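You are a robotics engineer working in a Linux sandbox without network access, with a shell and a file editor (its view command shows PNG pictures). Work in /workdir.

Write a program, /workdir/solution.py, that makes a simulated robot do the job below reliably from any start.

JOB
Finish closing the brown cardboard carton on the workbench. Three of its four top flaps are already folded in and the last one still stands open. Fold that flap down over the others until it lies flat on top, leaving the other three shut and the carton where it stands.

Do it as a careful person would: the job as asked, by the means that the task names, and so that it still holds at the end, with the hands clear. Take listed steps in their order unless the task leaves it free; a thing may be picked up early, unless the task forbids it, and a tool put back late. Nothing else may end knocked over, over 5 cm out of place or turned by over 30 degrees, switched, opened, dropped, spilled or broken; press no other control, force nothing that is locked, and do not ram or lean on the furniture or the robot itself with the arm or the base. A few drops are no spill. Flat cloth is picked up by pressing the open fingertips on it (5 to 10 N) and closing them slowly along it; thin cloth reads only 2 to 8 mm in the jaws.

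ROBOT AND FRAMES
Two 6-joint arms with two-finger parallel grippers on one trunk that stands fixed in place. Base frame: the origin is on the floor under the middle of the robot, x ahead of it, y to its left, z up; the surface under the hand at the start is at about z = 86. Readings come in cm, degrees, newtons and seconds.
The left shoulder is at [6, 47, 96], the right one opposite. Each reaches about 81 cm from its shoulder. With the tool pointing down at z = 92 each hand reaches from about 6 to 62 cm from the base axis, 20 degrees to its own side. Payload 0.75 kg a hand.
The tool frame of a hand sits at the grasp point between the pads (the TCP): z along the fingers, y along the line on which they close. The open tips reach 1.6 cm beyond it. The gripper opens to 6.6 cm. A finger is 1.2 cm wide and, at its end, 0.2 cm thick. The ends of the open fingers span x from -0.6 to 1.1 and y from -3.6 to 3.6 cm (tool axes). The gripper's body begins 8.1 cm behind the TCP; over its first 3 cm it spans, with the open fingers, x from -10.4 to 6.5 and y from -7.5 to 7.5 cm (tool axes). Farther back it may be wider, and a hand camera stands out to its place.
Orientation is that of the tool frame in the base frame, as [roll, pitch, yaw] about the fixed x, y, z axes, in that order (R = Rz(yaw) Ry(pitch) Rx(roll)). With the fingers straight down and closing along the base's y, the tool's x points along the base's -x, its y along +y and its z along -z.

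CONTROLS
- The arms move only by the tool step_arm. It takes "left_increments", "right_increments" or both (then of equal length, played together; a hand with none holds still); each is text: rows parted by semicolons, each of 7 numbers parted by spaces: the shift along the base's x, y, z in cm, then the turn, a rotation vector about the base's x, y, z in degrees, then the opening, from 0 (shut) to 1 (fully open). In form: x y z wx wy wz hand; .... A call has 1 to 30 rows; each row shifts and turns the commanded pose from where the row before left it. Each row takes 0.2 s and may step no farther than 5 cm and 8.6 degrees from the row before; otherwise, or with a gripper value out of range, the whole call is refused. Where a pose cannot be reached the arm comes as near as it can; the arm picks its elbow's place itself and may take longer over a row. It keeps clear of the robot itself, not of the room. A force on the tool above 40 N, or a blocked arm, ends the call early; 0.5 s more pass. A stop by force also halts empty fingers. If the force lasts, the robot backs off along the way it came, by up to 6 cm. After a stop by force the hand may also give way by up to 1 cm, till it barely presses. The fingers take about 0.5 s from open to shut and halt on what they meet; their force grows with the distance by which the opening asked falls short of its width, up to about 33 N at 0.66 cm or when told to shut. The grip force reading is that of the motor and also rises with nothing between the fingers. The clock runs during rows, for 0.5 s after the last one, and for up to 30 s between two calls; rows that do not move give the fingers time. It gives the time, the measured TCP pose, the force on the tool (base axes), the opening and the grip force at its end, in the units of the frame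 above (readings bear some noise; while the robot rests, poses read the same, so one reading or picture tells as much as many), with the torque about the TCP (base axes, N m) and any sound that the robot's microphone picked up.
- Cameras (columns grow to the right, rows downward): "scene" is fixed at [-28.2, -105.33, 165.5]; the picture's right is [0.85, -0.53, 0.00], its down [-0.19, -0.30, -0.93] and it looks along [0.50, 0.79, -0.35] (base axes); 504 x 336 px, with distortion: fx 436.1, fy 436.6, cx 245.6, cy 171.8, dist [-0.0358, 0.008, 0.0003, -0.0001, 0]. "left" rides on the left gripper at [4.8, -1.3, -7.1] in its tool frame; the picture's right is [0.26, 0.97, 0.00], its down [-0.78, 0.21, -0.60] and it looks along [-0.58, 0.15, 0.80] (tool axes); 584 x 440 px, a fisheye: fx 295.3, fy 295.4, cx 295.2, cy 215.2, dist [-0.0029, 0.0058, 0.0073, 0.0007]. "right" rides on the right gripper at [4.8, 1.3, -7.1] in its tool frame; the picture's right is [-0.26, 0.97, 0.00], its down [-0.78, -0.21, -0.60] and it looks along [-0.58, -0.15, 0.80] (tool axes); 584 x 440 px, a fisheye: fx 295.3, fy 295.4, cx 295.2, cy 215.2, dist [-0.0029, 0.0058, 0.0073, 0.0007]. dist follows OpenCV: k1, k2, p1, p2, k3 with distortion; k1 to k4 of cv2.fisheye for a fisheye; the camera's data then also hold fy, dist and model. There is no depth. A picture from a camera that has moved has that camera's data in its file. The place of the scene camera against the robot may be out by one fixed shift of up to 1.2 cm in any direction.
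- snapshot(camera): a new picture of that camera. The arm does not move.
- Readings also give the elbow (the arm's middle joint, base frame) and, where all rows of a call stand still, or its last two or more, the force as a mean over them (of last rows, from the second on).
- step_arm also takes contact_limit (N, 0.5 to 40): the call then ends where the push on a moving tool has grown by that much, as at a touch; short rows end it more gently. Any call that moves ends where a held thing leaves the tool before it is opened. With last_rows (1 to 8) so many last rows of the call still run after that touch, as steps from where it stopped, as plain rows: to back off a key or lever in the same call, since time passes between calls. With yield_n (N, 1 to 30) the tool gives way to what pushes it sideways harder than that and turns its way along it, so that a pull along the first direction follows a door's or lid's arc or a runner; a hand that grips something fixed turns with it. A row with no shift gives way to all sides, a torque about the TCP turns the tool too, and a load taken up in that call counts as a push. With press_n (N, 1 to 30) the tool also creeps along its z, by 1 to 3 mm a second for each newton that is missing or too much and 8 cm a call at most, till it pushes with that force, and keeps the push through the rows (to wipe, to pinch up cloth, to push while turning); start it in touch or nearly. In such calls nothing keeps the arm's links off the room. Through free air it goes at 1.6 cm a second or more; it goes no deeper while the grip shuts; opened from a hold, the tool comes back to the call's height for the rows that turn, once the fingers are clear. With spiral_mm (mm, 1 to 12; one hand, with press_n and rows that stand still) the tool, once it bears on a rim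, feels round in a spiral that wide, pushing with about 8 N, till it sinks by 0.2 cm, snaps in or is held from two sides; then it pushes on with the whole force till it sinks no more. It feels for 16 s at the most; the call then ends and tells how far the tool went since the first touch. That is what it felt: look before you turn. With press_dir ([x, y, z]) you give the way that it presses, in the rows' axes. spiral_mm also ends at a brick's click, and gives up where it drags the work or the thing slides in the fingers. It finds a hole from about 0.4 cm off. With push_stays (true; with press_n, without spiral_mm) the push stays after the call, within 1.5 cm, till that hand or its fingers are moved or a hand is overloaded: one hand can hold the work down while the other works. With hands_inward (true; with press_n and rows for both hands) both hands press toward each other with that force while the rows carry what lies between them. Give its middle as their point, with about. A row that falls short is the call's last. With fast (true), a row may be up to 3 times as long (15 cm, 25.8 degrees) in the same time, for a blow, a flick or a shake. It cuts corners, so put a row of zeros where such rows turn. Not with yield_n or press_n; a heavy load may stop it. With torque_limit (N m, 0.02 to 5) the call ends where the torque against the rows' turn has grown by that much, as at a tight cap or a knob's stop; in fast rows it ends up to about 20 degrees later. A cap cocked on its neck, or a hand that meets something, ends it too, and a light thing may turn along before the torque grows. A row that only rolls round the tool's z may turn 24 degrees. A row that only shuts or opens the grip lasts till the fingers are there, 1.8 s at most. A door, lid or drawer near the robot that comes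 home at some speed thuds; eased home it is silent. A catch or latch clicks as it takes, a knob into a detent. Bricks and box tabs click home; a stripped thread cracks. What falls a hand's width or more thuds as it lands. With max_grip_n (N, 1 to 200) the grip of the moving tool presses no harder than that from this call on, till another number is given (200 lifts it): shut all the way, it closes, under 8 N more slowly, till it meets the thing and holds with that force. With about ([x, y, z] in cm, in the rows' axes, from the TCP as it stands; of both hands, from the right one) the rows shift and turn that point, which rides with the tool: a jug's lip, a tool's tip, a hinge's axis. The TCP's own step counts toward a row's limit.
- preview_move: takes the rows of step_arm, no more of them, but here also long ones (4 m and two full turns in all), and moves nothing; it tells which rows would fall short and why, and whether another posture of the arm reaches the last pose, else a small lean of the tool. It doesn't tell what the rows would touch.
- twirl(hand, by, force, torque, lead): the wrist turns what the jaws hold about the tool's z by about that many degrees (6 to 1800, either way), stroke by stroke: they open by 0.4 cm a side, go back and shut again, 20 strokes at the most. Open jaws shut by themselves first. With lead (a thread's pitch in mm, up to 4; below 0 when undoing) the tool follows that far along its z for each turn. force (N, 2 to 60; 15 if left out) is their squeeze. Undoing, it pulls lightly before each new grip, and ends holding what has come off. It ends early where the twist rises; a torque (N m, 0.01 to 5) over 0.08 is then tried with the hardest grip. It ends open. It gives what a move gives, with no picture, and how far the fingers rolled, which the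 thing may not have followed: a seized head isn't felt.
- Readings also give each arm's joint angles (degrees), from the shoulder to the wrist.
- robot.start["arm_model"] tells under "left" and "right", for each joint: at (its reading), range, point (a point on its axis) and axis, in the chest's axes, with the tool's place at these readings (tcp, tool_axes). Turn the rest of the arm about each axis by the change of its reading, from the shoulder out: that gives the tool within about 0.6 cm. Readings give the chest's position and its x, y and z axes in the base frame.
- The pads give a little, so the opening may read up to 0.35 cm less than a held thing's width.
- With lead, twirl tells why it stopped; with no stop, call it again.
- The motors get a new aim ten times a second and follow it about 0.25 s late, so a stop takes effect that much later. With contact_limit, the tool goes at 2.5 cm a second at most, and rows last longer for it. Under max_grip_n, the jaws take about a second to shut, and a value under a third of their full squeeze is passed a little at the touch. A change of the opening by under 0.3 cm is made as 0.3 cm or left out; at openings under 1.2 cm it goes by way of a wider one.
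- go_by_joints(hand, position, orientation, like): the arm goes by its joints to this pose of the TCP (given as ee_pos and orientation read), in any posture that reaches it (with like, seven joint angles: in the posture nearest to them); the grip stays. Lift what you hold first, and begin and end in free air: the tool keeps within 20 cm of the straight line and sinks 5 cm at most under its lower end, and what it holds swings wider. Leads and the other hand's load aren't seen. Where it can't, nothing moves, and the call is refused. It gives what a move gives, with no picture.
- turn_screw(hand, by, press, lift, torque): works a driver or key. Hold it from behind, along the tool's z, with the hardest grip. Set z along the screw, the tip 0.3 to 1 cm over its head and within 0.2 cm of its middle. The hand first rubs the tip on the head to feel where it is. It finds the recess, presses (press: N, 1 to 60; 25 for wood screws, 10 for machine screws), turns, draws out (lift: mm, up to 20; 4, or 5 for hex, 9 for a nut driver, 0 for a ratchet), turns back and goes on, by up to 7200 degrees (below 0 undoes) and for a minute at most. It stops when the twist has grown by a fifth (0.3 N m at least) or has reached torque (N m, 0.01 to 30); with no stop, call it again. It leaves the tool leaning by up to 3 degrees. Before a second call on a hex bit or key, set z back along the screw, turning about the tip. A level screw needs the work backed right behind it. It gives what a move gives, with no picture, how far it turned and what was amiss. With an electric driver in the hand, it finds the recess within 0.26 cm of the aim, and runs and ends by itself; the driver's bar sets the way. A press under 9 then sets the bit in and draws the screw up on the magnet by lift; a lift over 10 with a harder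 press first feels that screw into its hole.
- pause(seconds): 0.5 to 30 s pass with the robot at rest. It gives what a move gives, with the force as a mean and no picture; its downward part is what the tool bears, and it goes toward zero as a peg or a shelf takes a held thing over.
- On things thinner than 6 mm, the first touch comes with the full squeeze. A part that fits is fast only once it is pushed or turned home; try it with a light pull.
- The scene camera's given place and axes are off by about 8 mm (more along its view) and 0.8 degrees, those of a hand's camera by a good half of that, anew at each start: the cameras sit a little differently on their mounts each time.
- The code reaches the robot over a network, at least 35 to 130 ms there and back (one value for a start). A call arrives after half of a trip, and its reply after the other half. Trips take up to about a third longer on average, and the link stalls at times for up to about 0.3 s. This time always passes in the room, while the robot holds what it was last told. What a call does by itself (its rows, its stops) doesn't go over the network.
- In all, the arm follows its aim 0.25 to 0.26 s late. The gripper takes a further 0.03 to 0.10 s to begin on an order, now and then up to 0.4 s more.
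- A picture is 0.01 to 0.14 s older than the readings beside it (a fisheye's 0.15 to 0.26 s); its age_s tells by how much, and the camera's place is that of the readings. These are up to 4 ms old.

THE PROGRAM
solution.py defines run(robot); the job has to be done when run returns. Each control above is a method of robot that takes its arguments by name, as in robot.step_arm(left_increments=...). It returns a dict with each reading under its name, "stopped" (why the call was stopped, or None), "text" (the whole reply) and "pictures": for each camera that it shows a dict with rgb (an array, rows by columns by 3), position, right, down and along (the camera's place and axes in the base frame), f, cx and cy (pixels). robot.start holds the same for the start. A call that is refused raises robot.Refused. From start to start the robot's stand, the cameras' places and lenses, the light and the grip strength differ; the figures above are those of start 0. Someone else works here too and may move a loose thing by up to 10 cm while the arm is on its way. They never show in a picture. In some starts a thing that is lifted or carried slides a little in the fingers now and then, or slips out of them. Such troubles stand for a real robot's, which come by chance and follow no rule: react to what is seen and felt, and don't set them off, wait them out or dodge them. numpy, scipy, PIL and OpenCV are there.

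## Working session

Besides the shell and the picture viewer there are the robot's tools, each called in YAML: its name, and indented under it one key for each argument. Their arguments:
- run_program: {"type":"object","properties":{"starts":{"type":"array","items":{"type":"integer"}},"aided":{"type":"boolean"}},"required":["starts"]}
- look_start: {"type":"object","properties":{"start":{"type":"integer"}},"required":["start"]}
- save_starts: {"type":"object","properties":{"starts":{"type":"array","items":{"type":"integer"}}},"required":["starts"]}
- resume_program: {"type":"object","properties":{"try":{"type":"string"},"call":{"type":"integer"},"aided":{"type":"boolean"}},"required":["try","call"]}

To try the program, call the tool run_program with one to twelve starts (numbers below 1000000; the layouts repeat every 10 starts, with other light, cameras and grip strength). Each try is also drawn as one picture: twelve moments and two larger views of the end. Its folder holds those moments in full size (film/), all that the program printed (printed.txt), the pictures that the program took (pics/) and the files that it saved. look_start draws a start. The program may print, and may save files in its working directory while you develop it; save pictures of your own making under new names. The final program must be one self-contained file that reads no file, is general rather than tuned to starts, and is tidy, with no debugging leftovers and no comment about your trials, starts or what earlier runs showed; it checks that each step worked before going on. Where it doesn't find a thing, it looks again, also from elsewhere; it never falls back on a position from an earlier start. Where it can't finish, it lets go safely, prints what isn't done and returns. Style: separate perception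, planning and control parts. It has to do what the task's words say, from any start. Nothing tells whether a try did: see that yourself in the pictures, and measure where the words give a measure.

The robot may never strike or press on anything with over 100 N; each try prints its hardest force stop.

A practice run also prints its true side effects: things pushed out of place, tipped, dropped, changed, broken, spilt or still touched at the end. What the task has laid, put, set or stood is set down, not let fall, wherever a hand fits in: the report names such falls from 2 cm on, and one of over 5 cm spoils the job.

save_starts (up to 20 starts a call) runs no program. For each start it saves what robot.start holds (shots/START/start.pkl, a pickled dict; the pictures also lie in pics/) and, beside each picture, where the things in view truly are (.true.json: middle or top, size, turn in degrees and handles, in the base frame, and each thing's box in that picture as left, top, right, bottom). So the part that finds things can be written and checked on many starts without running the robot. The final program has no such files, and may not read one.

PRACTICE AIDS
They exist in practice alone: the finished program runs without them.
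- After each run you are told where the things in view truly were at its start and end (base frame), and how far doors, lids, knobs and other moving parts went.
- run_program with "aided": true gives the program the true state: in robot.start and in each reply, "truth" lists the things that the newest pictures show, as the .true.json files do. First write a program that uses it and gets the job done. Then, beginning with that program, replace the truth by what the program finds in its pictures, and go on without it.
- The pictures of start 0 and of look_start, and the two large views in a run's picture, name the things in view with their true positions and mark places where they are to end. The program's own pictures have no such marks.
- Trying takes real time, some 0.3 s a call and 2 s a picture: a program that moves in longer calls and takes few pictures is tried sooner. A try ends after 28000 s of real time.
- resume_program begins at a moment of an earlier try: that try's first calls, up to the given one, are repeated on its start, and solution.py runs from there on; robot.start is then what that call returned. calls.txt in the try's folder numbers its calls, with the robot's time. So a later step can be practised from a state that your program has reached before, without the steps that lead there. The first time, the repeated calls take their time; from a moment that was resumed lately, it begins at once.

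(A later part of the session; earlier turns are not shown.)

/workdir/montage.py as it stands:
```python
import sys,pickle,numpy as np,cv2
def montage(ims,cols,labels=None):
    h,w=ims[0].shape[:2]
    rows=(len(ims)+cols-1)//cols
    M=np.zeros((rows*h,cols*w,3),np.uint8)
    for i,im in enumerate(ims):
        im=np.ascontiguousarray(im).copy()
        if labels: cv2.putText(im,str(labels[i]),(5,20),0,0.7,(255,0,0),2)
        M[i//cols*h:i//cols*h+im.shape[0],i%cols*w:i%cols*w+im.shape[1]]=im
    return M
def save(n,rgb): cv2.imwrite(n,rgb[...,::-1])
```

```bash
cd /workdir; mkdir -p dev; cat > dev/common.py <<'E'
import numpy as np, pickle
from scipy.spatial.transform import Rotation as Rot
np.set_printoptions(precision=2,suppress=True)
def tool(az,tilt):
    return Rot.from_euler('z',az,degrees=True)*Rot.from_euler('y',-tilt,degrees=True)*Rot.from_matrix(np.diag([-1.,1,-1]))
class Arm:
    def __init__(s,robot,hand):
        s.robot=robot;s.hand=hand;r=robot.start
        s.p=np.array(r[hand+'_ee_pos']);s.R=Rot.from_euler('xyz',r[hand+'_orientation'],degrees=True)
    def go(s,poses,grip=0,step=3,**kw):
        rows=[]
        for p,R in poses:
            p=np.array(p,float)
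            d=p-s.p;w=np.degrees((R*s.R.inv()).as_rotvec())
            n=int(max(1,np.ceil(np.linalg.norm(d)/step),np.ceil(np.linalg.norm(w)/6)))
            rows+=[' '.join(f'{v:.3f}' for v in [*d/n,*w/n,grip])]*n
            s.p=p;s.R=R
        for i in range(0,len(rows),30):
            r=s.robot.step_arm(**{s.hand+'_increments':';'.join(rows[i:i+30])},**kw)
        h=s.hand
        Rm=Rot.from_euler('xyz',r[h+'_orientation'],degrees=True)
        print(r['t'],h,'cmd',s.p,'err',np.array(r[h+'_ee_pos'])-s.p,np.degrees((Rm*s.R.inv()).as_rotvec()),'F',r[h+'_ft_force'],r['stopped'],flaps(r))
        return r
def flaps(r):
    return {t['name'][:5]:t.get('now',(t['centre'],t.get('yaw'))) for t in r.get('truth',[]) if t['name'] in('front carton flap','open carton')}
DATA=[]
TR={}
def look(robot,tag,cams=('scene','right','left')):
    pics={}
    for c in cams:
        r=robot.snapshot(camera=c);pics[c]=r['pictures'][c]
        TR.update({t['name']:t for t in r['truth'] if 'carton' in t['name']})
    DATA.append(dict(tag=tag,pictures=pics,truth=dict(TR),read={k:v for k,v in r.items() if k not in('pictures','truth','text')}))
    pickle.dump(DATA,open('data.pkl','wb'))
    print(tag,flaps(r))
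def hinge():
    f=TR['front carton flap'];a=np.array(f['axis'])
    return np.array(f['pivot']),-a,np.cross(-a,[0,0,1.]),f['now']
E
cat dev/common.py > solution.py; cat >> solution.py <<'E'
def run(robot):
    L=Arm(robot,'left');Rr=Arm(robot,'right')
    Rr.go([(Rr.p+[0,0,8],Rr.R),([27,-41,132],tool(62,42))],grip=1)
    L.go([(L.p+[0,0,8],L.R),([30,30,128],tool(-70,52))],grip=1)
    robot.pause(seconds=0.5)
    look(robot,'view')
    def pose(th,r=9.5,off=0.3,dx=-2):
        H,al,inw,_=hinge()
        t=np.radians(th);z=np.array([0,0,1.]);u=inw*np.cos(t)+z*np.sin(t);n=-inw*np.sin(t)+z*np.cos(t)
        R=tool(np.degrees(np.arctan2(inw[1],inw[0]))+15,45+25*min(th,100)/100)
        tip=H+r*u+off*n+dx*al
        return tip-1.6*R.apply([0,0,1]),R
    p,R=pose(100,off=12)
    L.go([(p,R)])
    look(robot,'pre')
    L.go([pose(100,off=3)]+[pose(t) for t in (100,90,80,70,60)],step=1.5)
    look(robot,'mid',('scene','right'))
    L.go([pose(t) for t in (50,40,30,23)],step=1.5)
    p,R=pose(23,off=8)
    L.go([(p,R)])
    look(robot,'low',('scene','right'))
    L.go([pose(t) for t in (23,15)],step=1.5)
    L.go([pose(15,off=8)],step=1.5)
    look(robot,'ajar')
    L.go([pose(t) for t in (15,5,0)],step=1.5)
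    p,R=pose(0,off=10)
    L.go([(p,R),([30,30,128],tool(-70,52))],grip=1)
    look(robot,'end')
E
```

```text
(no output)
```

run_program:
  starts: [0,2,9,4]
  aided: true

```text
start 0: the program ran to its end; ended at 30 s after 27 calls; force stops 0; side effects: none; picture: runs/004_start0/film.png
truly, at the start (base frame, cm): front carton flap middle [39.0, 1.6, 111.6], turned to 100.0 degrees (shut 0.0, open 255.0); back carton flap middle [39.0, -22.6, 104.2], turned to -0.0 degrees (shut 0.0, open 255.0); purple idler wheel bearing middle [30.0, 38.0, 88.6], slid to 0.0 (shut 0.0, open 0.7); pliers middle [28.3, 52.7, 86.8], turned -70.0 degrees; idler wheel middle [30.0, 38.0, 87.1], turned -180.0 degrees; printed spacer middle [30.0, -57.0, 86.9], turned -180.0 degrees; yellow idler wheel bearing middle [30.0, 30.0, 88.6], slid to 0.0 (shut 0.0, open 0.7); grey idler wheel bearing middle [38.0, 30.0, 88.6], slid to 0.0 (shut 0.0, open 0.7); idler wheel middle [30.0, 30.0, 87.1], turned -180.0 degrees; printed spacer middle [30.0, -65.0, 86.9], turned -180.0 degrees; right carton flap middle [29.4, -15.0, 104.2], turned to -0.0 degrees (shut 0.0, open 255.0); idler wheel middle [38.0, 30.0, 87.1], turned -180.0 degrees; mini printer load button middle [54.2, 45.7, 90.5], slid to -0.0 (shut 0.0, open 0.3); printed spacer middle [38.0, -65.0, 86.9], turned 180.0 degrees; mini printer home button middle [54.2, 49.1, 90.5], slid to -0.0 (shut 0.0, open 0.3); mini printer print button middle [54.2, 42.3, 90.5], slid to -0.0 (shut 0.0, open 0.3)
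truly, at the end (base frame, cm): front carton flap middle [39.0, -7.4, 104.2], turned to -0.0 degrees (shut 0.0, open 255.0); back carton flap middle [39.0, -22.6, 104.2], turned to -0.0 degrees (shut 0.0, open 255.0); right carton flap middle [29.4, -15.0, 104.2], turned to -0.0 degrees (shut 0.0, open 255.0); yellow idler wheel bearing middle [30.0, 30.0, 88.6], slid to 0.0 (shut 0.0, open 0.7); grey idler wheel bearing middle [38.0, 30.0, 88.6], slid to 0.0 (shut 0.0, open 0.7); purple idler wheel bearing middle [30.0, 38.0, 88.6], slid to 0.0 (shut 0.0, open 0.7); idler wheel middle [30.0, 30.0, 87.1], turned -180.0 degrees; idler wheel middle [38.0, 30.0, 87.1], turned -180.0 degrees; idler wheel middle [30.0, 38.0, 87.1], turned -180.0 degrees; left carton flap middle [48.6, -15.0, 104.2], turned to -0.0 degrees (shut 0.0, open 255.0); mini printer power switch middle [54.8, 34.8, 91.3], turned to 50.0 degrees (shut 0.0, open 50.0)
truly, parts that move: front carton flap turns from 0 (shut) to 255 (open) degrees: 100 at the start, -0 to 100 on the way, -0 at the end; back carton flap turns from 0 (shut) to 255 (open) degrees: -0 at the start, -0 to -0 on the way, -0 at the end; purple idler wheel bearing slides from 0 (shut) to 7 (open) mm: 0 at the start, 0 to 0 on the way, 0 at the end; yellow idler wheel bearing slides from 0 (shut) to 7 (open) mm: 0 at the start, 0 to 0 on the way, 0 at the end; grey idler wheel bearing slides from 0 (shut) to 7 (open) mm: 0 at the start, 0 to 0 on the way, 0 at the end; right carton flap turns from 0 (shut) to 255 (open) degrees: -0 at the start, -0 to -0 on the way, -0 at the end; mini printer load button slides from 0 (shut) to 3 (open) mm: -0 at the start, -0 to -0 on the way, -0 at the end; mini printer home button slides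 from 0 (shut) to 3 (open) mm: -0 at the start, -0 to -0 on the way, -0 at the end
3.8 right cmd [ 27. -41. 132.] err [ 0.58 -0.32 -0.13] [ 0.85  0.72 -0.46] F [9.9, -0.5, 13.5] None {'front': 100.0}
8.0 left cmd [ 30.  30. 128.] err [ 0.24  0.24 -0.1 ] [-0.05  0.97  0.52] F [6.2, 1.5, 10.1] None {'front': 100.0}
view {'front': 100.0}
11.4 left cmd [ 36.61  15.12 111.92] err [-0.11  0.29  0.3 ] [-0.03 -0.29 -0.15] F [2.7, 0.9, 6.3] None {'front': 100.0}
pre {'front': 100.0, 'open ': ([39.0, -15.0, 95.0], -180.0)}
15.4 left cmd [ 36.64  -2.95 113.28] err [-0.    0.34 -0.59] [0.06 0.17 0.14] F [-10.6, 14.5, -6.9] None {'front': 62.3, 'open ': ([39.0, -15.0, 95.0], -180.0)}
mid {'front': 62.1, 'open ': ([39.0, -15.0, 95.0], -180.0)}
17.5 left cmd [ 36.68  -7.23 109.1 ] err [ 0.03  0.4  -0.68] [0.04 0.41 0.14] F [-11.3, 18.2, -8.4] None {'front': 16.4, 'open ': ([39.0, -15.0, 95.0], -180.0)}
18.7 left cmd [ 36.68  -4.22 116.19] err [ 0.16 -0.66 -2.99] [ 1.76  1.7  -0.37] F [-1.8, 0.5, -9.7] None {'front': 15.7, 'open ': ([39.0, -15.0, 95.0], -180.0)}
low {'front': 15.7, 'open ': ([39.0, -15.0, 95.0], -180.0)}
20.8 left cmd [ 36.69  -7.74 107.9 ] err [-0.06  0.29 -0.61] [0.17 0.32 0.2 ] F [-11.5, 19.2, -7.2] None {'front': 7.0, 'open ': ([39.0, -15.0, 95.0], -180.0)}
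22.6 left cmd [ 36.69  -5.74 115.34] err [-0.06 -0.5  -2.34] [ 1.49  1.17 -0.12] F [-5.8, 7.0, -10.0] None {'front': 6.5, 'open ': ([39.0, -15.0, 95.0], -180.0)}
ajar {'front': 6.5, 'open ': ([39.0, -15.0, 95.0], -180.0)}
25.2 left cmd [ 36.71  -8.21 105.53] err [0.02 0.15 0.82] [-1.51 -0.55  0.04] F [-7.9, 14.4, 0.1] None {'front': -0.0, 'open ': ([39.0, -15.0, 95.0], -180.0)}
29.4 left cmd [ 30.  30. 128.] err [ 0.5  -0.09 -0.81] [ 0.07  1.22 -0.01] F [1.0, -2.4, -6.7] None {'front': -0.0}
end {'front': -0.0}

start 2: the program ran to its end; ended at 27 s after 27 calls; force stops 0; side effects: none; picture: runs/004_start2/film.png
truly, at the start (base frame, cm): front carton flap middle [39.0, -3.4, 111.6], turned to 100.0 degrees (shut 0.0, open 255.0); back carton flap middle [39.0, -27.6, 104.2], turned to -0.0 degrees (shut 0.0, open 255.0); pliers middle [28.3, 47.7, 86.8], turned -70.0 degrees; right carton flap middle [29.4, -20.0, 104.2], turned to -0.0 degrees (shut 0.0, open 255.0); purple idler wheel bearing middle [30.0, 33.0, 88.6], slid to 0.0 (shut 0.0, open 0.7); idler wheel middle [30.0, 33.0, 87.1], turned -180.0 degrees; printed spacer middle [30.0, -62.0, 86.9], turned -180.0 degrees; wire brush middle [29.0, 68.0, 88.0], turned -80.0 degrees; sample spool middle [42.5, 62.0, 88.1], turned -70.0 degrees; left carton flap middle [48.6, -20.0, 104.2], turned to -0.0 degrees (shut 0.0, open 255.0); yellow idler wheel bearing middle [30.0, 25.0, 88.6], slid to 0.0 (shut 0.0, open 0.7); mini printer home button middle [54.2, 44.1, 90.5], slid to -0.0 (shut 0.0, open 0.3); black damper foot rubber cap middle [52.0, -43.0, 88.6], slid to -0.0 (shut 0.0, open 0.7); mini printer load button middle [54.2, 40.7, 90.5], slid to -0.0 (shut 0.0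, open 0.3); grey idler wheel bearing middle [38.0, 25.0, 88.6], slid to 0.0 (shut 0.0, open 0.7); idler wheel middle [30.0, 25.0, 87.1], turned -180.0 degrees
truly, at the end (base frame, cm): front carton flap middle [39.0, -12.4, 104.2], turned to -0.0 degrees (shut 0.0, open 255.0); right carton flap middle [29.4, -20.0, 104.2], turned to -0.0 degrees (shut 0.0, open 255.0); left carton flap middle [48.6, -20.0, 104.2], turned to -0.0 degrees (shut 0.0, open 255.0); back carton flap middle [39.0, -27.6, 104.2], turned to -0.0 degrees (shut 0.0, open 255.0); open carton middle [39.0, -20.0, 95.0], turned -180.0 degrees; bench drill power switch middle [68.8, -23.5, 119.6], turned to -0.0 degrees (shut 0.0, open 50.0); arbor press ram middle [73.5, -4.0, 107.9], slid to -0.0 (shut -0.1, open 5.0); bench drill quill middle [73.5, -23.5, 110.4], slid to -0.0 (shut -0.1, open 4.8); bench drill countersink middle [73.5, -23.5, 99.8], turned to 0.0 degrees (shut 0.0, open 360.0); black damper foot rubber cap middle [52.0, -43.0, 88.6], slid to -0.0 (shut 0.0, open 0.7); damper foot middle [52.0, -43.0, 87.1], turned -90.0 degrees; main bench second drawer middle [40.0, 6.6, 73.3], slid to 0.0 (shut 0.0, open 33.0); grey idler wheel bearing middle [38.0, 25.0, 88.6], slid to 0.0 (shut 0.0, open 0.7); yellow idler wheel bearing middle [30.0, 25.0, 88.6], slid to 0.0 (shut 0.0, open 0.7); arbor press lever middle [78.7, -10.4, 123.4], turned to -0.0 degrees (shut 0.0, open 80.0); idler wheel middle [38.0, 25.0, 87.1], turned -180.0 degrees
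truly, parts that move: front carton flap turns from 0 (shut) to 255 (open) degrees: 100 at the start, -0 to 100 on the way, -0 at the end; back carton flap turns from 0 (shut) to 255 (open) degrees: -0 at the start, -0 to -0 on the way, -0 at the end; right carton flap turns from 0 (shut) to 255 (open) degrees: -0 at the start, -0 to -0 on the way, -0 at the end; purple idler wheel bearing slides from 0 (shut) to 7 (open) mm: 0 at the start, 0 to 0 on the way, 0 at the end; left carton flap turns from 0 (shut) to 255 (open) degrees: -0 at the start, -0 to -0 on the way, -0 at the end; yellow idler wheel bearing slides from 0 (shut) to 7 (open) mm: 0 at the start, 0 to 0 on the way, 0 at the end; mini printer home button slides from 0 (shut) to 3 (open) mm: -0 at the start, -0 to -0 on the way, -0 at the end; black damper foot rubber cap slides from 0 (shut) to 7 (open) mm: -0 at the start, -0 to -0 on the way, -0 at the end
3.8 right cmd [ 27. -41. 132.] err [ 0.61 -0.23 -0.02] [ 0.63  0.33 -0.46] F [9.2, -1.4, 15.2] None {'front': 100.0}
7.9 left cmd [ 30.  30. 128.] err [ 0.45  0.37 -0.26] [0.09 0.89 0.38] F [7.6, 1.3, 12.9] None {'front': 100.0}
view {'front': 100.0}
11.5 left cmd [ 36.61  10.12 111.92] err [-0.08  0.38  0.16] [-0.34 -0.27 -0.13] F [2.5, 0.6, 5.9] None {'front': 100.0, 'open ': ([39.0, -20.0, 95.0], -180.0)}
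pre {'front': 100.0, 'open ': ([39.0, -20.0, 95.0], -180.0)}
15.6 left cmd [ 36.64  -7.95 113.28] err [ 0.14  0.2  -0.77] [ 0.14  0.25 -0.05] F [-12.9, 19.3, -8.7] None {'front': 58.8, 'open ': ([39.0, -20.0, 95.0], -180.0)}
mid {'front': 58.6, 'open ': ([39.0, -20.0, 95.0], -180.0)}
17.8 left cmd [ 36.68 -12.23 109.1 ] err [ 0.05  0.35 -0.75] [0.35 0.43 0.11] F [-9.1, 17.6, -5.9] None {'front': 16.6, 'open ': ([39.0, -20.0, 95.0], -180.0)}
18.9 left cmd [ 36.68  -9.22 116.19] err [ 0.24 -0.65 -2.73] [ 1.77  1.29 -0.12] F [-5.4, 6.6, -10.6] None {'front': 16.5, 'open ': ([39.0, -20.0, 95.0], -180.0)}
low {'front': 16.5, 'open ': ([39.0, -20.0, 95.0], -180.0)}
21.2 left cmd [ 36.69 -12.74 107.9 ] err [ 0.17  0.22 -0.78] [ 0.36  0.03 -0.13] F [-15.3, 27.2, -10.5] None {'front': 7.2, 'open ': ([39.0, -20.0, 95.0], -180.0)}
22.9 left cmd [ 36.69 -10.74 115.34] err [-0.34 -0.01 -0.83] [ 0.32  0.15 -0.37] F [-17.7, 26.7, -15.6] None {'front': 7.1, 'open ': ([39.0, -20.0, 95.0], -180.0)}
ajar {'front': 7.1, 'open ': ([39.0, -20.0, 95.0], -180.0)}
25.5 left cmd [ 36.71 -13.21 105.53] err [0.27 0.3  0.53] [-1.22 -0.47  0.14] F [-12.7, 23.8, -3.0] None {'front': -0.0, 'open ': ([39.0, -20.0, 95.0], -180.0)}
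26.7 left cmd [ 30.  30. 128.] err [  6.72 -42.96 -18.37] [ 6.96  2.2  -4.89] F [-9.4, 18.7, -7.3] None {'front': -0.0, 'open ': ([39.0, -20.0, 95.0], -180.0)}
end {'front': -0.0, 'open ': ([39.0, -20.0, 95.0], -180.0)}

start 9: the program ran to its end; ended at 29 s after 27 calls; force stops 0; side effects: none; picture: runs/004_start9/film.png
truly, at the start (base frame, cm): front carton flap middle [39.0, 1.6, 111.6], turned to 100.0 degrees (shut 0.0, open 255.0); back carton flap middle [39.0, -22.6, 104.2], turned to -0.0 degrees (shut 0.0, open 255.0); purple idler wheel bearing middle [30.0, 38.0, 88.6], slid to 0.0 (shut 0.0, open 0.7); pliers middle [28.3, 52.7, 86.8], turned -70.0 degrees; idler wheel middle [30.0, 38.0, 87.1], turned -180.0 degrees; printed spacer middle [30.0, -57.0, 86.9], turned -180.0 degrees; yellow idler wheel bearing middle [30.0, 30.0, 88.6], slid to 0.0 (shut 0.0, open 0.7); grey idler wheel bearing middle [38.0, 30.0, 88.6], slid to 0.0 (shut 0.0, open 0.7); idler wheel middle [30.0, 30.0, 87.1], turned -180.0 degrees; printed spacer middle [30.0, -65.0, 86.9], turned -180.0 degrees; right carton flap middle [29.4, -15.0, 104.2], turned to -0.0 degrees (shut 0.0, open 255.0); idler wheel middle [38.0, 30.0, 87.1], turned -180.0 degrees; printed spacer middle [38.0, -65.0, 86.9], turned 180.0 degrees; mini printer load button middle [54.2, 45.7, 90.5], slid to -0.0 (shut 0.0, open 0.3); mini printer home button middle [54.2, 49.1, 90.5], slid to -0.0 (shut 0.0, open 0.3); mini printer print button middle [54.2, 42.3, 90.5], slid to -0.0 (shut 0.0, open 0.3)
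truly, at the end (base frame, cm): front carton flap middle [38.4, -7.4, 104.2], turned to -0.0 degrees (shut 0.0, open 255.0); back carton flap middle [38.5, -22.6, 104.2], turned to -0.0 degrees (shut 0.0, open 255.0); right carton flap middle [28.8, -15.1, 104.2], turned to -0.0 degrees (shut 0.0, open 255.0); yellow idler wheel bearing middle [30.0, 30.0, 88.6], slid to 0.0 (shut 0.0, open 0.7); grey idler wheel bearing middle [38.0, 30.0, 88.6], slid to 0.0 (shut 0.0, open 0.7); purple idler wheel bearing middle [30.0, 38.0, 88.6], slid to 0.0 (shut 0.0, open 0.7); idler wheel middle [30.0, 30.0, 87.1], turned -180.0 degrees; idler wheel middle [38.0, 30.0, 87.1], turned -180.0 degrees; idler wheel middle [30.0, 38.0, 87.1], turned -180.0 degrees; left carton flap middle [48.0, -14.9, 104.2], turned to -0.0 degrees (shut 0.0, open 255.0); mini printer power switch middle [54.8, 34.8, 91.3], turned to 50.0 degrees (shut 0.0, open 50.0); red hub brass insert middle [52.0, 20.5, 88.6], slid to 0.0 (shut 0.0, open 0.7)
truly, parts that move: front carton flap turns from 0 (shut) to 255 (open) degrees: 100 at the start, -0 to 100 on the way, -0 at the end; back carton flap turns from 0 (shut) to 255 (open) degrees: -0 at the start, -0 to -0 on the way, -0 at the end; purple idler wheel bearing slides from 0 (shut) to 7 (open) mm: 0 at the start, 0 to 0 on the way, 0 at the end; yellow idler wheel bearing slides from 0 (shut) to 7 (open) mm: 0 at the start, 0 to 0 on the way, 0 at the end; grey idler wheel bearing slides from 0 (shut) to 7 (open) mm: 0 at the start, 0 to 0 on the way, 0 at the end; right carton flap turns from 0 (shut) to 255 (open) degrees: -0 at the start, -0 to -0 on the way, -0 at the end; mini printer load button slides from 0 (shut) to 3 (open) mm: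 -0 at the start, -0 to -0 on the way, -0 at the end; mini printer home button slides from 0 (shut) to 3 (open) mm: -0 at the start, -0 to -0 on the way, -0 at the end
3.8 right cmd [ 27. -41. 132.] err [ 0.45 -0.19  0.06] [ 0.67  0.82 -0.26] F [7.8, 1.4, 10.0] None {'front': 100.0}
7.9 left cmd [ 30.  30. 128.] err [ 0.47  0.33 -0.11] [0.09 0.63 0.49] F [7.0, 1.7, 12.2] None {'front': 100.0}
view {'front': 100.0}
11.3 left cmd [ 36.61  15.12 111.92] err [-0.03  0.31  0.34] [-0.27 -0.14 -0.11] F [2.4, 1.4, 6.2] None {'front': 100.0}
pre {'front': 100.0, 'open ': ([39.0, -15.0, 95.0], -180.0)}
15.3 left cmd [ 36.64  -2.95 113.28] err [ 0.14  0.29 -0.66] [-0.15  0.17  0.35] F [-10.3, 14.8, -7.0] None {'front': 57.7, 'open ': ([39.0, -15.0, 95.0], -180.0)}
mid {'front': 57.3, 'open ': ([39.0, -15.0, 95.0], -180.0)}
17.4 left cmd [ 36.68  -7.23 109.1 ] err [ 0.15  0.27 -0.58] [ 0.16 -0.02  0.28] F [-11.9, 18.6, -8.8] None {'front': 15.1, 'open ': ([39.0, -15.0, 95.0], -180.0)}
18.6 left cmd [ 36.68  -4.22 116.19] err [ 0.26 -0.67 -2.98] [ 1.96  1.35 -0.11] F [-0.7, 1.6, -9.1] None {'front': 15.0, 'open ': ([39.0, -15.0, 95.0], -180.0)}
low {'front': 15.0, 'open ': ([39.0, -15.0, 95.0], -180.0)}
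20.7 left cmd [ 36.69  -7.74 107.9 ] err [ 0.21  0.25 -0.56] [0.03 0.08 0.22] F [-11.5, 20.2, -8.0] None {'front': 6.0, 'open ': ([39.0, -15.0, 95.0], -180.0)}
22.4 left cmd [ 36.69  -5.74 115.34] err [ 0.16 -0.48 -2.37] [ 1.42  1.08 -0.34] F [-5.9, 8.1, -10.8] None {'front': 5.5, 'open ': ([39.0, -15.0, 95.0], -180.0)}
ajar {'front': 5.5, 'open ': ([39.0, -15.0, 95.0], -180.0)}
25.0 left cmd [ 36.71  -8.21 105.53] err [0.14 0.2  0.91] [-1.4  -0.59 -0.09] F [-11.1, 18.9, -0.4] None {'front': -0.0, 'open ': ([39.0, -15.0, 95.0], -180.0)}
29.1 left cmd [ 30.  30. 128.] err [ 0.7  -0.12 -0.85] [-0.07  1.57  0.12] F [1.8, -1.9, -9.6] None {'front': -0.0}
end {'front': -0.0}

start 4: the program ran to its end; ended at 27 s after 27 calls; force stops 0; side effects: none; picture: runs/004_start4/film.png
truly, at the start (base frame, cm): front carton flap middle [44.0, 1.6, 111.6], turned to 100.0 degrees (shut 0.0, open 255.0); purple idler wheel bearing middle [35.0, 38.0, 88.6], slid to 0.0 (shut 0.0, open 0.7); pliers middle [33.3, 52.7, 86.8], turned -70.0 degrees; back carton flap middle [44.0, -22.6, 104.2], turned to -0.0 degrees (shut 0.0, open 255.0); idler wheel middle [35.0, 38.0, 87.1], turned -180.0 degrees; printed spacer middle [35.0, -57.0, 86.9], turned -180.0 degrees; yellow idler wheel bearing middle [35.0, 30.0, 88.6], slid to 0.0 (shut 0.0, open 0.7); idler wheel middle [35.0, 30.0, 87.1], turned -180.0 degrees; right carton flap middle [34.4, -15.0, 104.2], turned to -0.0 degrees (shut 0.0, open 255.0); printed spacer middle [35.0, -65.0, 86.9], turned -180.0 degrees; grey idler wheel bearing middle [43.0, 30.0, 88.6], slid to 0.0 (shut 0.0, open 0.7); idler wheel middle [43.0, 30.0, 87.1], turned -180.0 degrees; wire brush middle [34.0, 73.0,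 88.0], turned -80.0 degrees; printed spacer middle [43.0, -65.0, 86.9], turned 180.0 degrees; sample spool middle [47.5, 67.0, 88.1], turned -70.0 degrees; mini printer load button middle [59.2, 45.7, 90.5], slid to -0.0 (shut 0.0, open 0.3)
truly, at the end (base frame, cm): front carton flap middle [44.2, -7.4, 104.2], turned to -0.0 degrees (shut 0.0, open 255.0); right carton flap middle [34.6, -15.0, 104.2], turned to -0.0 degrees (shut 0.0, open 255.0); left carton flap middle [53.8, -15.0, 104.2], turned to -0.0 degrees (shut 0.0, open 255.0); back carton flap middle [44.2, -22.6, 104.2], turned to -0.0 degrees (shut 0.0, open 255.0); open carton middle [44.2, -15.0, 95.0], turned 180.0 degrees; bench drill power switch middle [73.8, -18.5, 119.6], turned to -0.0 degrees (shut 0.0, open 50.0); blue hub brass insert middle [60.0, 14.0, 88.6], slid to 0.0 (shut 0.0, open 0.7); hub with insert middle [60.0, 14.0, 87.1], turned -90.0 degrees; arbor press ram middle [78.5, 1.0, 107.9], slid to -0.0 (shut -0.1, open 5.0); bench drill quill middle [78.5, -18.5, 110.4], slid to -0.0 (shut -0.1, open 4.8); red hub brass insert middle [57.0, 20.5, 88.6], slid to 0.0 (shut 0.0, open 0.7); bench drill countersink middle [78.5, -18.5, 99.8], turned to 0.0 degrees (shut 0.0, open 360.0); hub with insert middle [57.0, 20.5, 87.1], turned -90.0 degrees; black damper foot rubber cap middle [57.0, -38.0, 88.6], slid to -0.0 (shut 0.0, open 0.7); damper foot middle [57.0, -38.0, 87.1], turned -90.0 degrees; main bench second drawer middle [45.0, 11.6, 73.3], slid to 0.0 (shut 0.0, open 33.0)
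truly, parts that move: front carton flap turns from 0 (shut) to 255 (open) degrees: 100 at the start, -0 to 100 on the way, -0 at the end; purple idler wheel bearing slides from 0 (shut) to 7 (open) mm: 0 at the start, 0 to 0 on the way, 0 at the end; back carton flap turns from 0 (shut) to 255 (open) degrees: -0 at the start, -0 to -0 on the way, -0 at the end; yellow idler wheel bearing slides from 0 (shut) to 7 (open) mm: 0 at the start, 0 to 0 on the way, 0 at the end; right carton flap turns from 0 (shut) to 255 (open) degrees: -0 at the start, -0 to -0 on the way, -0 at the end; grey idler wheel bearing slides from 0 (shut) to 7 (open) mm: 0 at the start, 0 to 0 on the way, 0 at the end; mini printer load button slides from 0 (shut) to 3 (open) mm: -0 at the start, -0 to -0 on the way, -0 at the end; mini printer home button slides from 0 (shut) to 3 (open) mm: -0 at the start, -0 to -0 on the way, -0 at the end
3.8 right cmd [ 27. -41. 132.] err [ 0.55 -0.25 -0.05] [ 0.5   0.91 -0.46] F [6.3, 1.2, 4.1] None {'front': 100.0}
8.0 left cmd [ 30.  30. 128.] err [ 0.46  0.11 -0.17] [0.02 0.8  0.46] F [6.5, 0.5, 11.2] None {'front': 100.0}
view {'front': 100.0}
11.7 left cmd [ 41.61  15.12 111.92] err [-0.06  0.25  0.14] [-0.12 -0.35 -0.15] F [1.2, 1.3, 4.8] None {'front': 100.0, 'open ': ([44.0, -15.0, 95.0], -180.0)}
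pre {'front': 100.0, 'open ': ([44.0, -15.0, 95.0], -180.0)}
15.8 left cmd [ 41.64  -2.95 113.28] err [ 0.06  0.19 -0.59] [-0.11  0.39  0.31] F [-14.1, 14.1, -6.7] None {'front': 60.5, 'open ': ([44.0, -15.0, 95.0], -180.0)}
mid {'front': 60.2, 'open ': ([44.0, -15.0, 95.0], -180.0)}
17.9 left cmd [ 41.68  -7.23 109.1 ] err [ 0.11  0.19 -0.58] [0.19 0.25 0.17] F [-15.0, 20.5, -8.9] None {'front': 16.4, 'open ': ([44.0, -15.0, 95.0], -180.0)}
19.1 left cmd [ 41.68  -4.22 116.19] err [ 0.24 -0.76 -2.69] [ 1.53  1.43 -0.25] F [-5.4, 4.4, -9.3] None {'front': 16.3, 'open ': ([44.0, -15.0, 95.0], -180.0)}
low {'front': 16.3, 'open ': ([44.0, -15.0, 95.0], -180.0)}
21.3 left cmd [ 41.69  -7.74 107.9 ] err [ 0.1   0.2  -0.55] [-0.08  0.11  0.35] F [-16.7, 20.5, -8.3] None {'front': 7.1, 'open ': ([44.0, -15.0, 95.0], -180.0)}
23.1 left cmd [ 41.69  -5.74 115.34] err [-0.21 -0.19 -0.63] [-0.1   0.18 -0.13] F [-19.3, 23.1, -14.6] None {'front': 6.8, 'open ': ([44.0, -15.0, 95.0], -180.0)}
ajar {'front': 6.8, 'open ': ([44.0, -15.0, 95.0], -180.0)}
25.7 left cmd [ 41.71  -8.21 105.53] err [-0.03  0.1   0.83] [-1.55 -0.41  0.  ] F [-13.6, 18.4, 0.0] None {'front': -0.0, 'open ': ([44.0, -15.0, 95.0], -180.0)}
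27.1 left cmd [ 30.  30. 128.] err [ 11.48 -38.25 -16.37] [ 7.14  2.62 -5.07] F [-11.6, 13.3, -5.9] None {'front': -0.0, 'open ': ([44.2, -15.0, 95.0], 180.0)}
end {'front': -0.0, 'open ': ([44.2, -15.0, 95.0], 180.0)}
```

```bash
cd /workdir; tail -8 runs/004_start2/calls.txt; ls runs/004_start2; python3 -c "
from montage import *
ims=[]
for s in (0,2,9):
    D=pickle.load(open(f'runs/004_start{s}/data.pkl','rb'))
    for tag,c in (('view','scene'),('view','right'),('view','left'),('pre','left')):
        d=[x for x in D if x['tag']==tag][0]
        im=np.zeros((440,584,3),np.uint8);r=d['pictures'][c]['rgb'];im[:r.shape[0],:r.shape[1]]=r;ims.append(im)
print(D[-1]['read'])
save('m.png',cv2.resize(montage(ims,4),None,fx=.8,fy=.8,interpolation=cv2.INTER_AREA))
"
```

```text
20 23.0 s snapshot
21 23.0 s snapshot
22 23.1 s snapshot
23 25.5 s step_arm
24 26.7 s step_arm
25 26.7 s snapshot
26 26.8 s snapshot
27 26.8 s snapshot
calls.txt
data.pkl
film
film.png
pics
printed.txt
solution.py
{'stopped': None, 'taken': ''}
```

View /workdir/m.png

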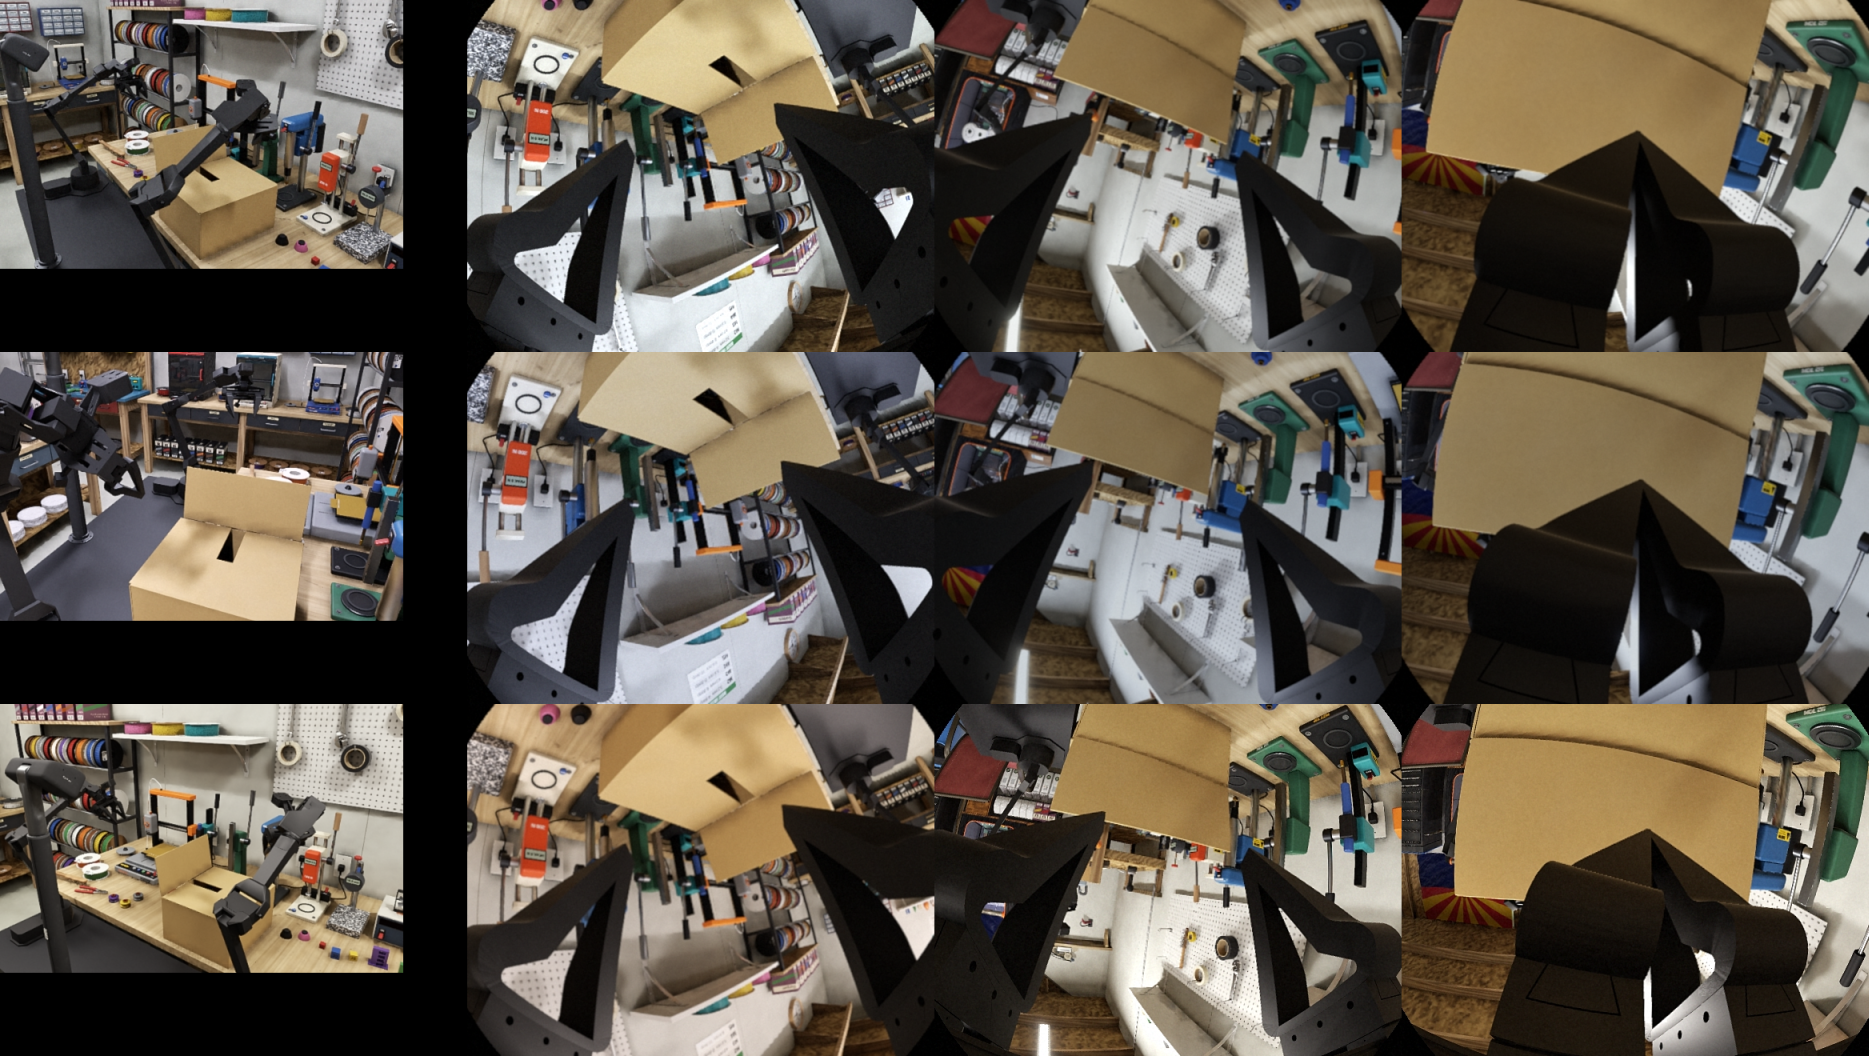

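View /workdir/runs/004_start2/film.png

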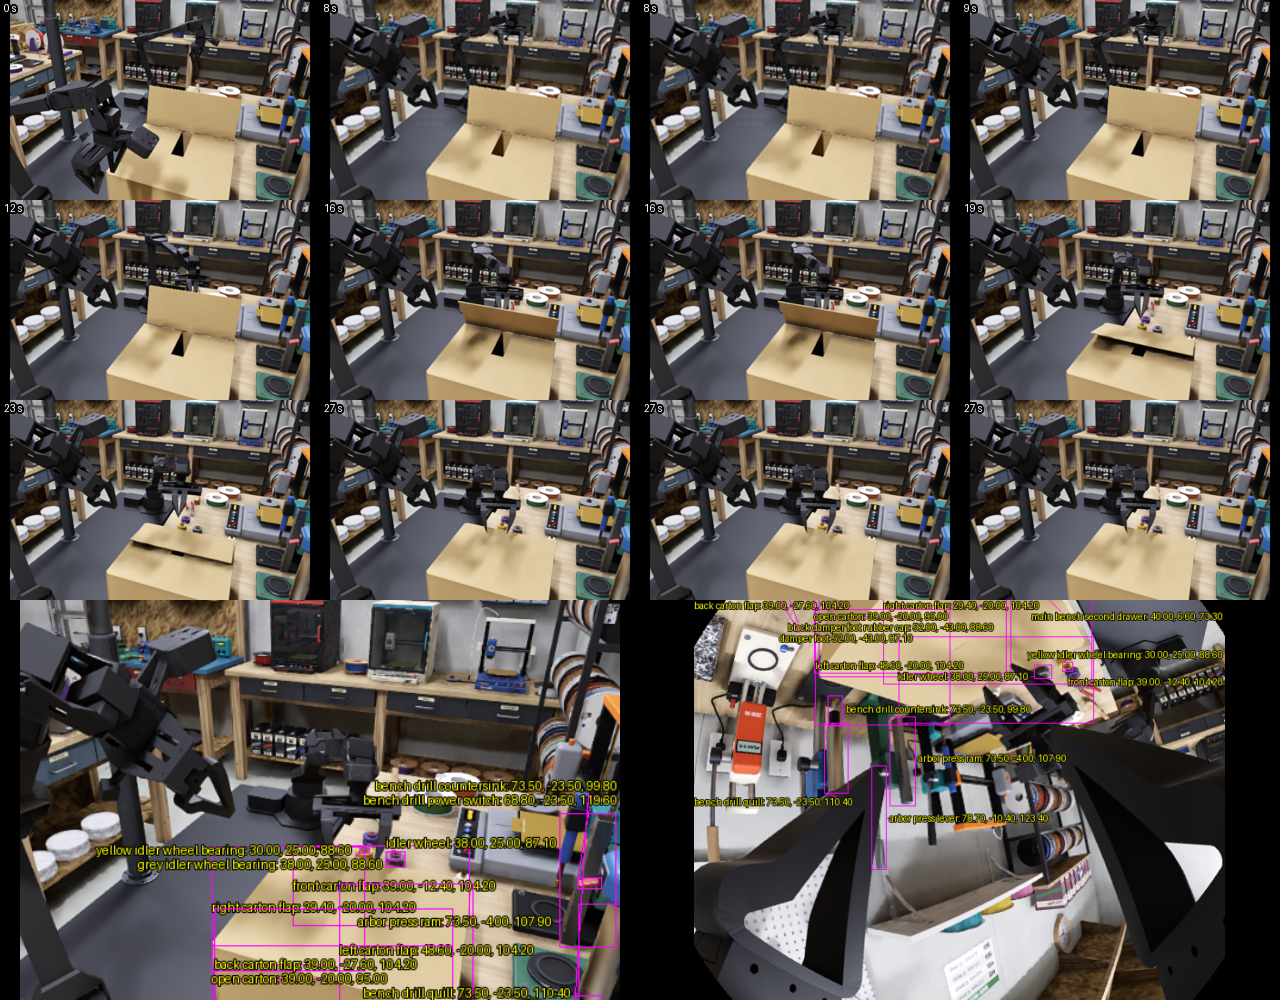

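```bash
cd /workdir; cat dev/common.py > solution.py; cat >> solution.py <<'E'
def run(robot):
    print(robot.start['text'],list(robot.start))
    L=Arm(robot,'left')
    L.p=np.array([36.71,-13.21,105.53]);L.R=tool(-75,45)
    r=L.go([(L.p+[0,0,9.7],L.R),([30,30,128],tool(-70,52))],grip=1)
    print(r['text'],list(r))
    r=robot.pause(seconds=1);print(r['text'])
    r=robot.preview_move(left_increments='0 -30 0 0 0 0 1');print(r)
    r=robot.preview_move(left_increments='0 10 10 0 0 0 1');print(r)
E
```

```text
(no output)
```

resume_program:
  try: "runs/004_start2"
  call: 23
  aided: true

```text
start 2: the program ran to its end; ended at 28 s after 4 calls; force stops 0; side effects: none; picture: runs/005_start2/film.png
truly, at the start (base frame, cm): front carton flap middle [39.0, -3.4, 111.6], turned to 100.0 degrees (shut 0.0, open 255.0); back carton flap middle [39.0, -27.6, 104.2], turned to -0.0 degrees (shut 0.0, open 255.0); pliers middle [28.3, 47.7, 86.8], turned -70.0 degrees; right carton flap middle [29.4, -20.0, 104.2], turned to -0.0 degrees (shut 0.0, open 255.0); purple idler wheel bearing middle [30.0, 33.0, 88.6], slid to 0.0 (shut 0.0, open 0.7); idler wheel middle [30.0, 33.0, 87.1], turned -180.0 degrees; printed spacer middle [30.0, -62.0, 86.9], turned -180.0 degrees; wire brush middle [29.0, 68.0, 88.0], turned -80.0 degrees; sample spool middle [42.5, 62.0, 88.1], turned -70.0 degrees; left carton flap middle [48.6, -20.0, 104.2], turned to -0.0 degrees (shut 0.0, open 255.0); yellow idler wheel bearing middle [30.0, 25.0, 88.6], slid to 0.0 (shut 0.0, open 0.7); mini printer home button middle [54.2, 44.1, 90.5], slid to -0.0 (shut 0.0, open 0.3); black damper foot rubber cap middle [52.0, -43.0, 88.6], slid to -0.0 (shut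 0.0, open 0.7); mini printer load button middle [54.2, 40.7, 90.5], slid to -0.0 (shut 0.0, open 0.3); grey idler wheel bearing middle [38.0, 25.0, 88.6], slid to 0.0 (shut 0.0, open 0.7); idler wheel middle [30.0, 25.0, 87.1], turned -180.0 degrees
truly, at the end (base frame, cm): front carton flap middle [39.0, -12.4, 104.2], turned to -0.0 degrees (shut 0.0, open 255.0); right carton flap middle [29.4, -20.0, 104.2], turned to -0.0 degrees (shut 0.0, open 255.0); left carton flap middle [48.6, -20.0, 104.2], turned to -0.0 degrees (shut 0.0, open 255.0); back carton flap middle [39.0, -27.6, 104.2], turned to -0.0 degrees (shut 0.0, open 255.0); open carton middle [39.0, -20.0, 95.0], turned -180.0 degrees; bench drill power switch middle [68.8, -23.5, 119.6], turned to -0.0 degrees (shut 0.0, open 50.0); arbor press ram middle [73.5, -4.0, 107.9], slid to -0.0 (shut -0.1, open 5.0); bench drill quill middle [73.5, -23.5, 110.4], slid to -0.0 (shut -0.1, open 4.8); bench drill countersink middle [73.5, -23.5, 99.8], turned to 0.0 degrees (shut 0.0, open 360.0); hub with insert middle [52.0, 15.5, 87.1], turned -90.0 degrees; black damper foot rubber cap middle [52.0, -43.0, 88.6], slid to -0.0 (shut 0.0, open 0.7); damper foot middle [52.0, -43.0, 87.1], turned -90.0 degrees; main bench second drawer middle [40.0, 6.6, 73.3], slid to 0.0 (shut 0.0, open 33.0); grey idler wheel bearing middle [38.0, 25.0, 88.6], slid to 0.0 (shut 0.0, open 0.7); yellow idler wheel bearing middle [30.0, 25.0, 88.6], slid to 0.0 (shut 0.0, open 0.7); arbor press lever middle [78.7, -10.4, 123.4], turned to -0.0 degrees (shut 0.0, open 80.0)
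truly, parts that move: front carton flap turns from 0 (shut) to 255 (open) degrees: 100 at the start, -0 to 100 on the way, -0 at the end; back carton flap turns from 0 (shut) to 255 (open) degrees: -0 at the start, -0 to -0 on the way, -0 at the end; right carton flap turns from 0 (shut) to 255 (open) degrees: -0 at the start, -0 to -0 on the way, -0 at the end; purple idler wheel bearing slides from 0 (shut) to 7 (open) mm: 0 at the start, 0 to 0 on the way, 0 at the end; left carton flap turns from 0 (shut) to 255 (open) degrees: -0 at the start, -0 to -0 on the way, -0 at the end; yellow idler wheel bearing slides from 0 (shut) to 7 (open) mm: 0 at the start, 0 to 0 on the way, 0 at the end; mini printer home button slides from 0 (shut) to 3 (open) mm: -0 at the start, -0 to -0 on the way, -0 at the end; black damper foot rubber cap slides from 0 (shut) to 7 (open) mm: -0 at the start, -0 to -0 on the way, -0 at the end
e': [29.4, -20.0, 104.2], 'handles': [[36.0, -20.0, 104.2]], 'moves': 'turns', 'axis': [0.0, -1.0, 0.0], 'pivot': [21.8, -20.0, 104.1], 'now': -0.0, 'shut_open': [0.0, 255.0]}, {'name': 'left carton flap', 'centre': [48.6, -20.0, 104.2], 'handles': [[42.0, -20.0, 104.2]], 'moves': 'turns', 'axis': [0.0, 1.0, 0.0], 'pivot': [56.2, -20.0, 104.1], 'now': -0.0, 'shut_open': [0.0, 255.0]}, {'name': 'back carton flap', 'centre': [39.0, -27.6, 104.2], 'handles': [[39.0, -21.0, 104.2]], 'moves': 'turns', 'axis': [1.0, 0.0, 0.0], 'pivot': [39.0, -35.2, 104.1], 'now': -0.0, 'shut_open': [0.0, 255.0]}, {'name': 'open carton', 'centre': [39.0, -20.0, 95.0], 'size': [34.0, 30.0, 18.0], 'yaw': -180.0, 'tilt': 0, 'foot_top_z': [86.0, 104.0]}, {'name': 'print support clump', 'centre': [46.5, -13.0, 91.9], 'size': [11.6, 10.6, 11.0], 'yaw': 180.0, 'tilt': 0, 'foot_top_z':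 [86.4, 97.4]}, {'name': 'bench drill power switch', 'centre': [68.8, -23.5, 119.6], 'handles': [[68.2, -23.5, 119.4]], 'moves': 'turns', 'axis': [0.0, 1.0, 0.0], 'pivot': [70.0, -23.5, 120.2], 'now': -0.0, 'shut_open': [0.0, 50.0]}, {'name': 'arbor press ram', 'centre': [73.5, -4.0, 107.9], 'moves': 'slides', 'axis': [0.0, 0.0, -1.0], 'now': -0.0, 'shut_open': [-0.1, 5.0]}, {'name': 'bench drill quill', 'centre': [73.5, -23.5, 110.4], 'moves': 'slides', 'axis': [0.0, 0.0, -1.0], 'now': -0.0, 'shut_open': [-0.1, 4.8]}, {'name': 'bench drill countersink', 'centre': [73.5, -23.5, 99.8], 'moves': 'turns', 'axis': [0.0, 0.0, 1.0], 'pivot': [73.5, -23.5, 98.0], 'now': 0.0, 'shut_open': [0.0, 360.0]}, {'name': 'hub with insert', 'centre': [52.0, 15.5, 87.1], 'size': [4.8, 4.8, 2.2], 'yaw': -90.0, 'tilt': 0, 'foot_top_z': [86.0, 88.2]}, {'name': 'black damper foot rubber cap', 'centre': [52.0, -43.0, 88.6], 'moves': 'slides', 'axis': [0.0, 0.0, -1.0], 'now': -0.0, 'shut_open': [0.0, 0.7]}, {'name': 'damper foot', 'centre': [52.0, -43.0, 87.1], 'size': [4.8, 4.8, 2.2], 'yaw': -90.0, 'tilt': 0, 'foot_top_z': [86.0, 88.2]}, {'name': 'main bench second drawer', 'centre': [40.0, 6.6, 73.3], 'handles': [[17.8, 6.6, 74.5]], 'moves': 'slides', 'axis': [-1.0, 0.0, 0.0], 'now': 0.0, 'shut_open': [0.0, 33.0]}, {'name': 'grey idler wheel bearing', 'centre': [38.0, 25.0, 88.6], 'moves': 'slides', 'axis': [0.0, 0.0, -1.0], 'now': 0.0, 'shut_open': [0.0, 0.7]}, {'name': 'yellow idler wheel bearing', 'centre': [30.0, 25.0, 88.6], 'moves': 'slides', 'axis': [0.0, 0.0, -1.0], 'now': 0.0, 'shut_open': [0.0, 0.7]}], 'pictures': {}}
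```

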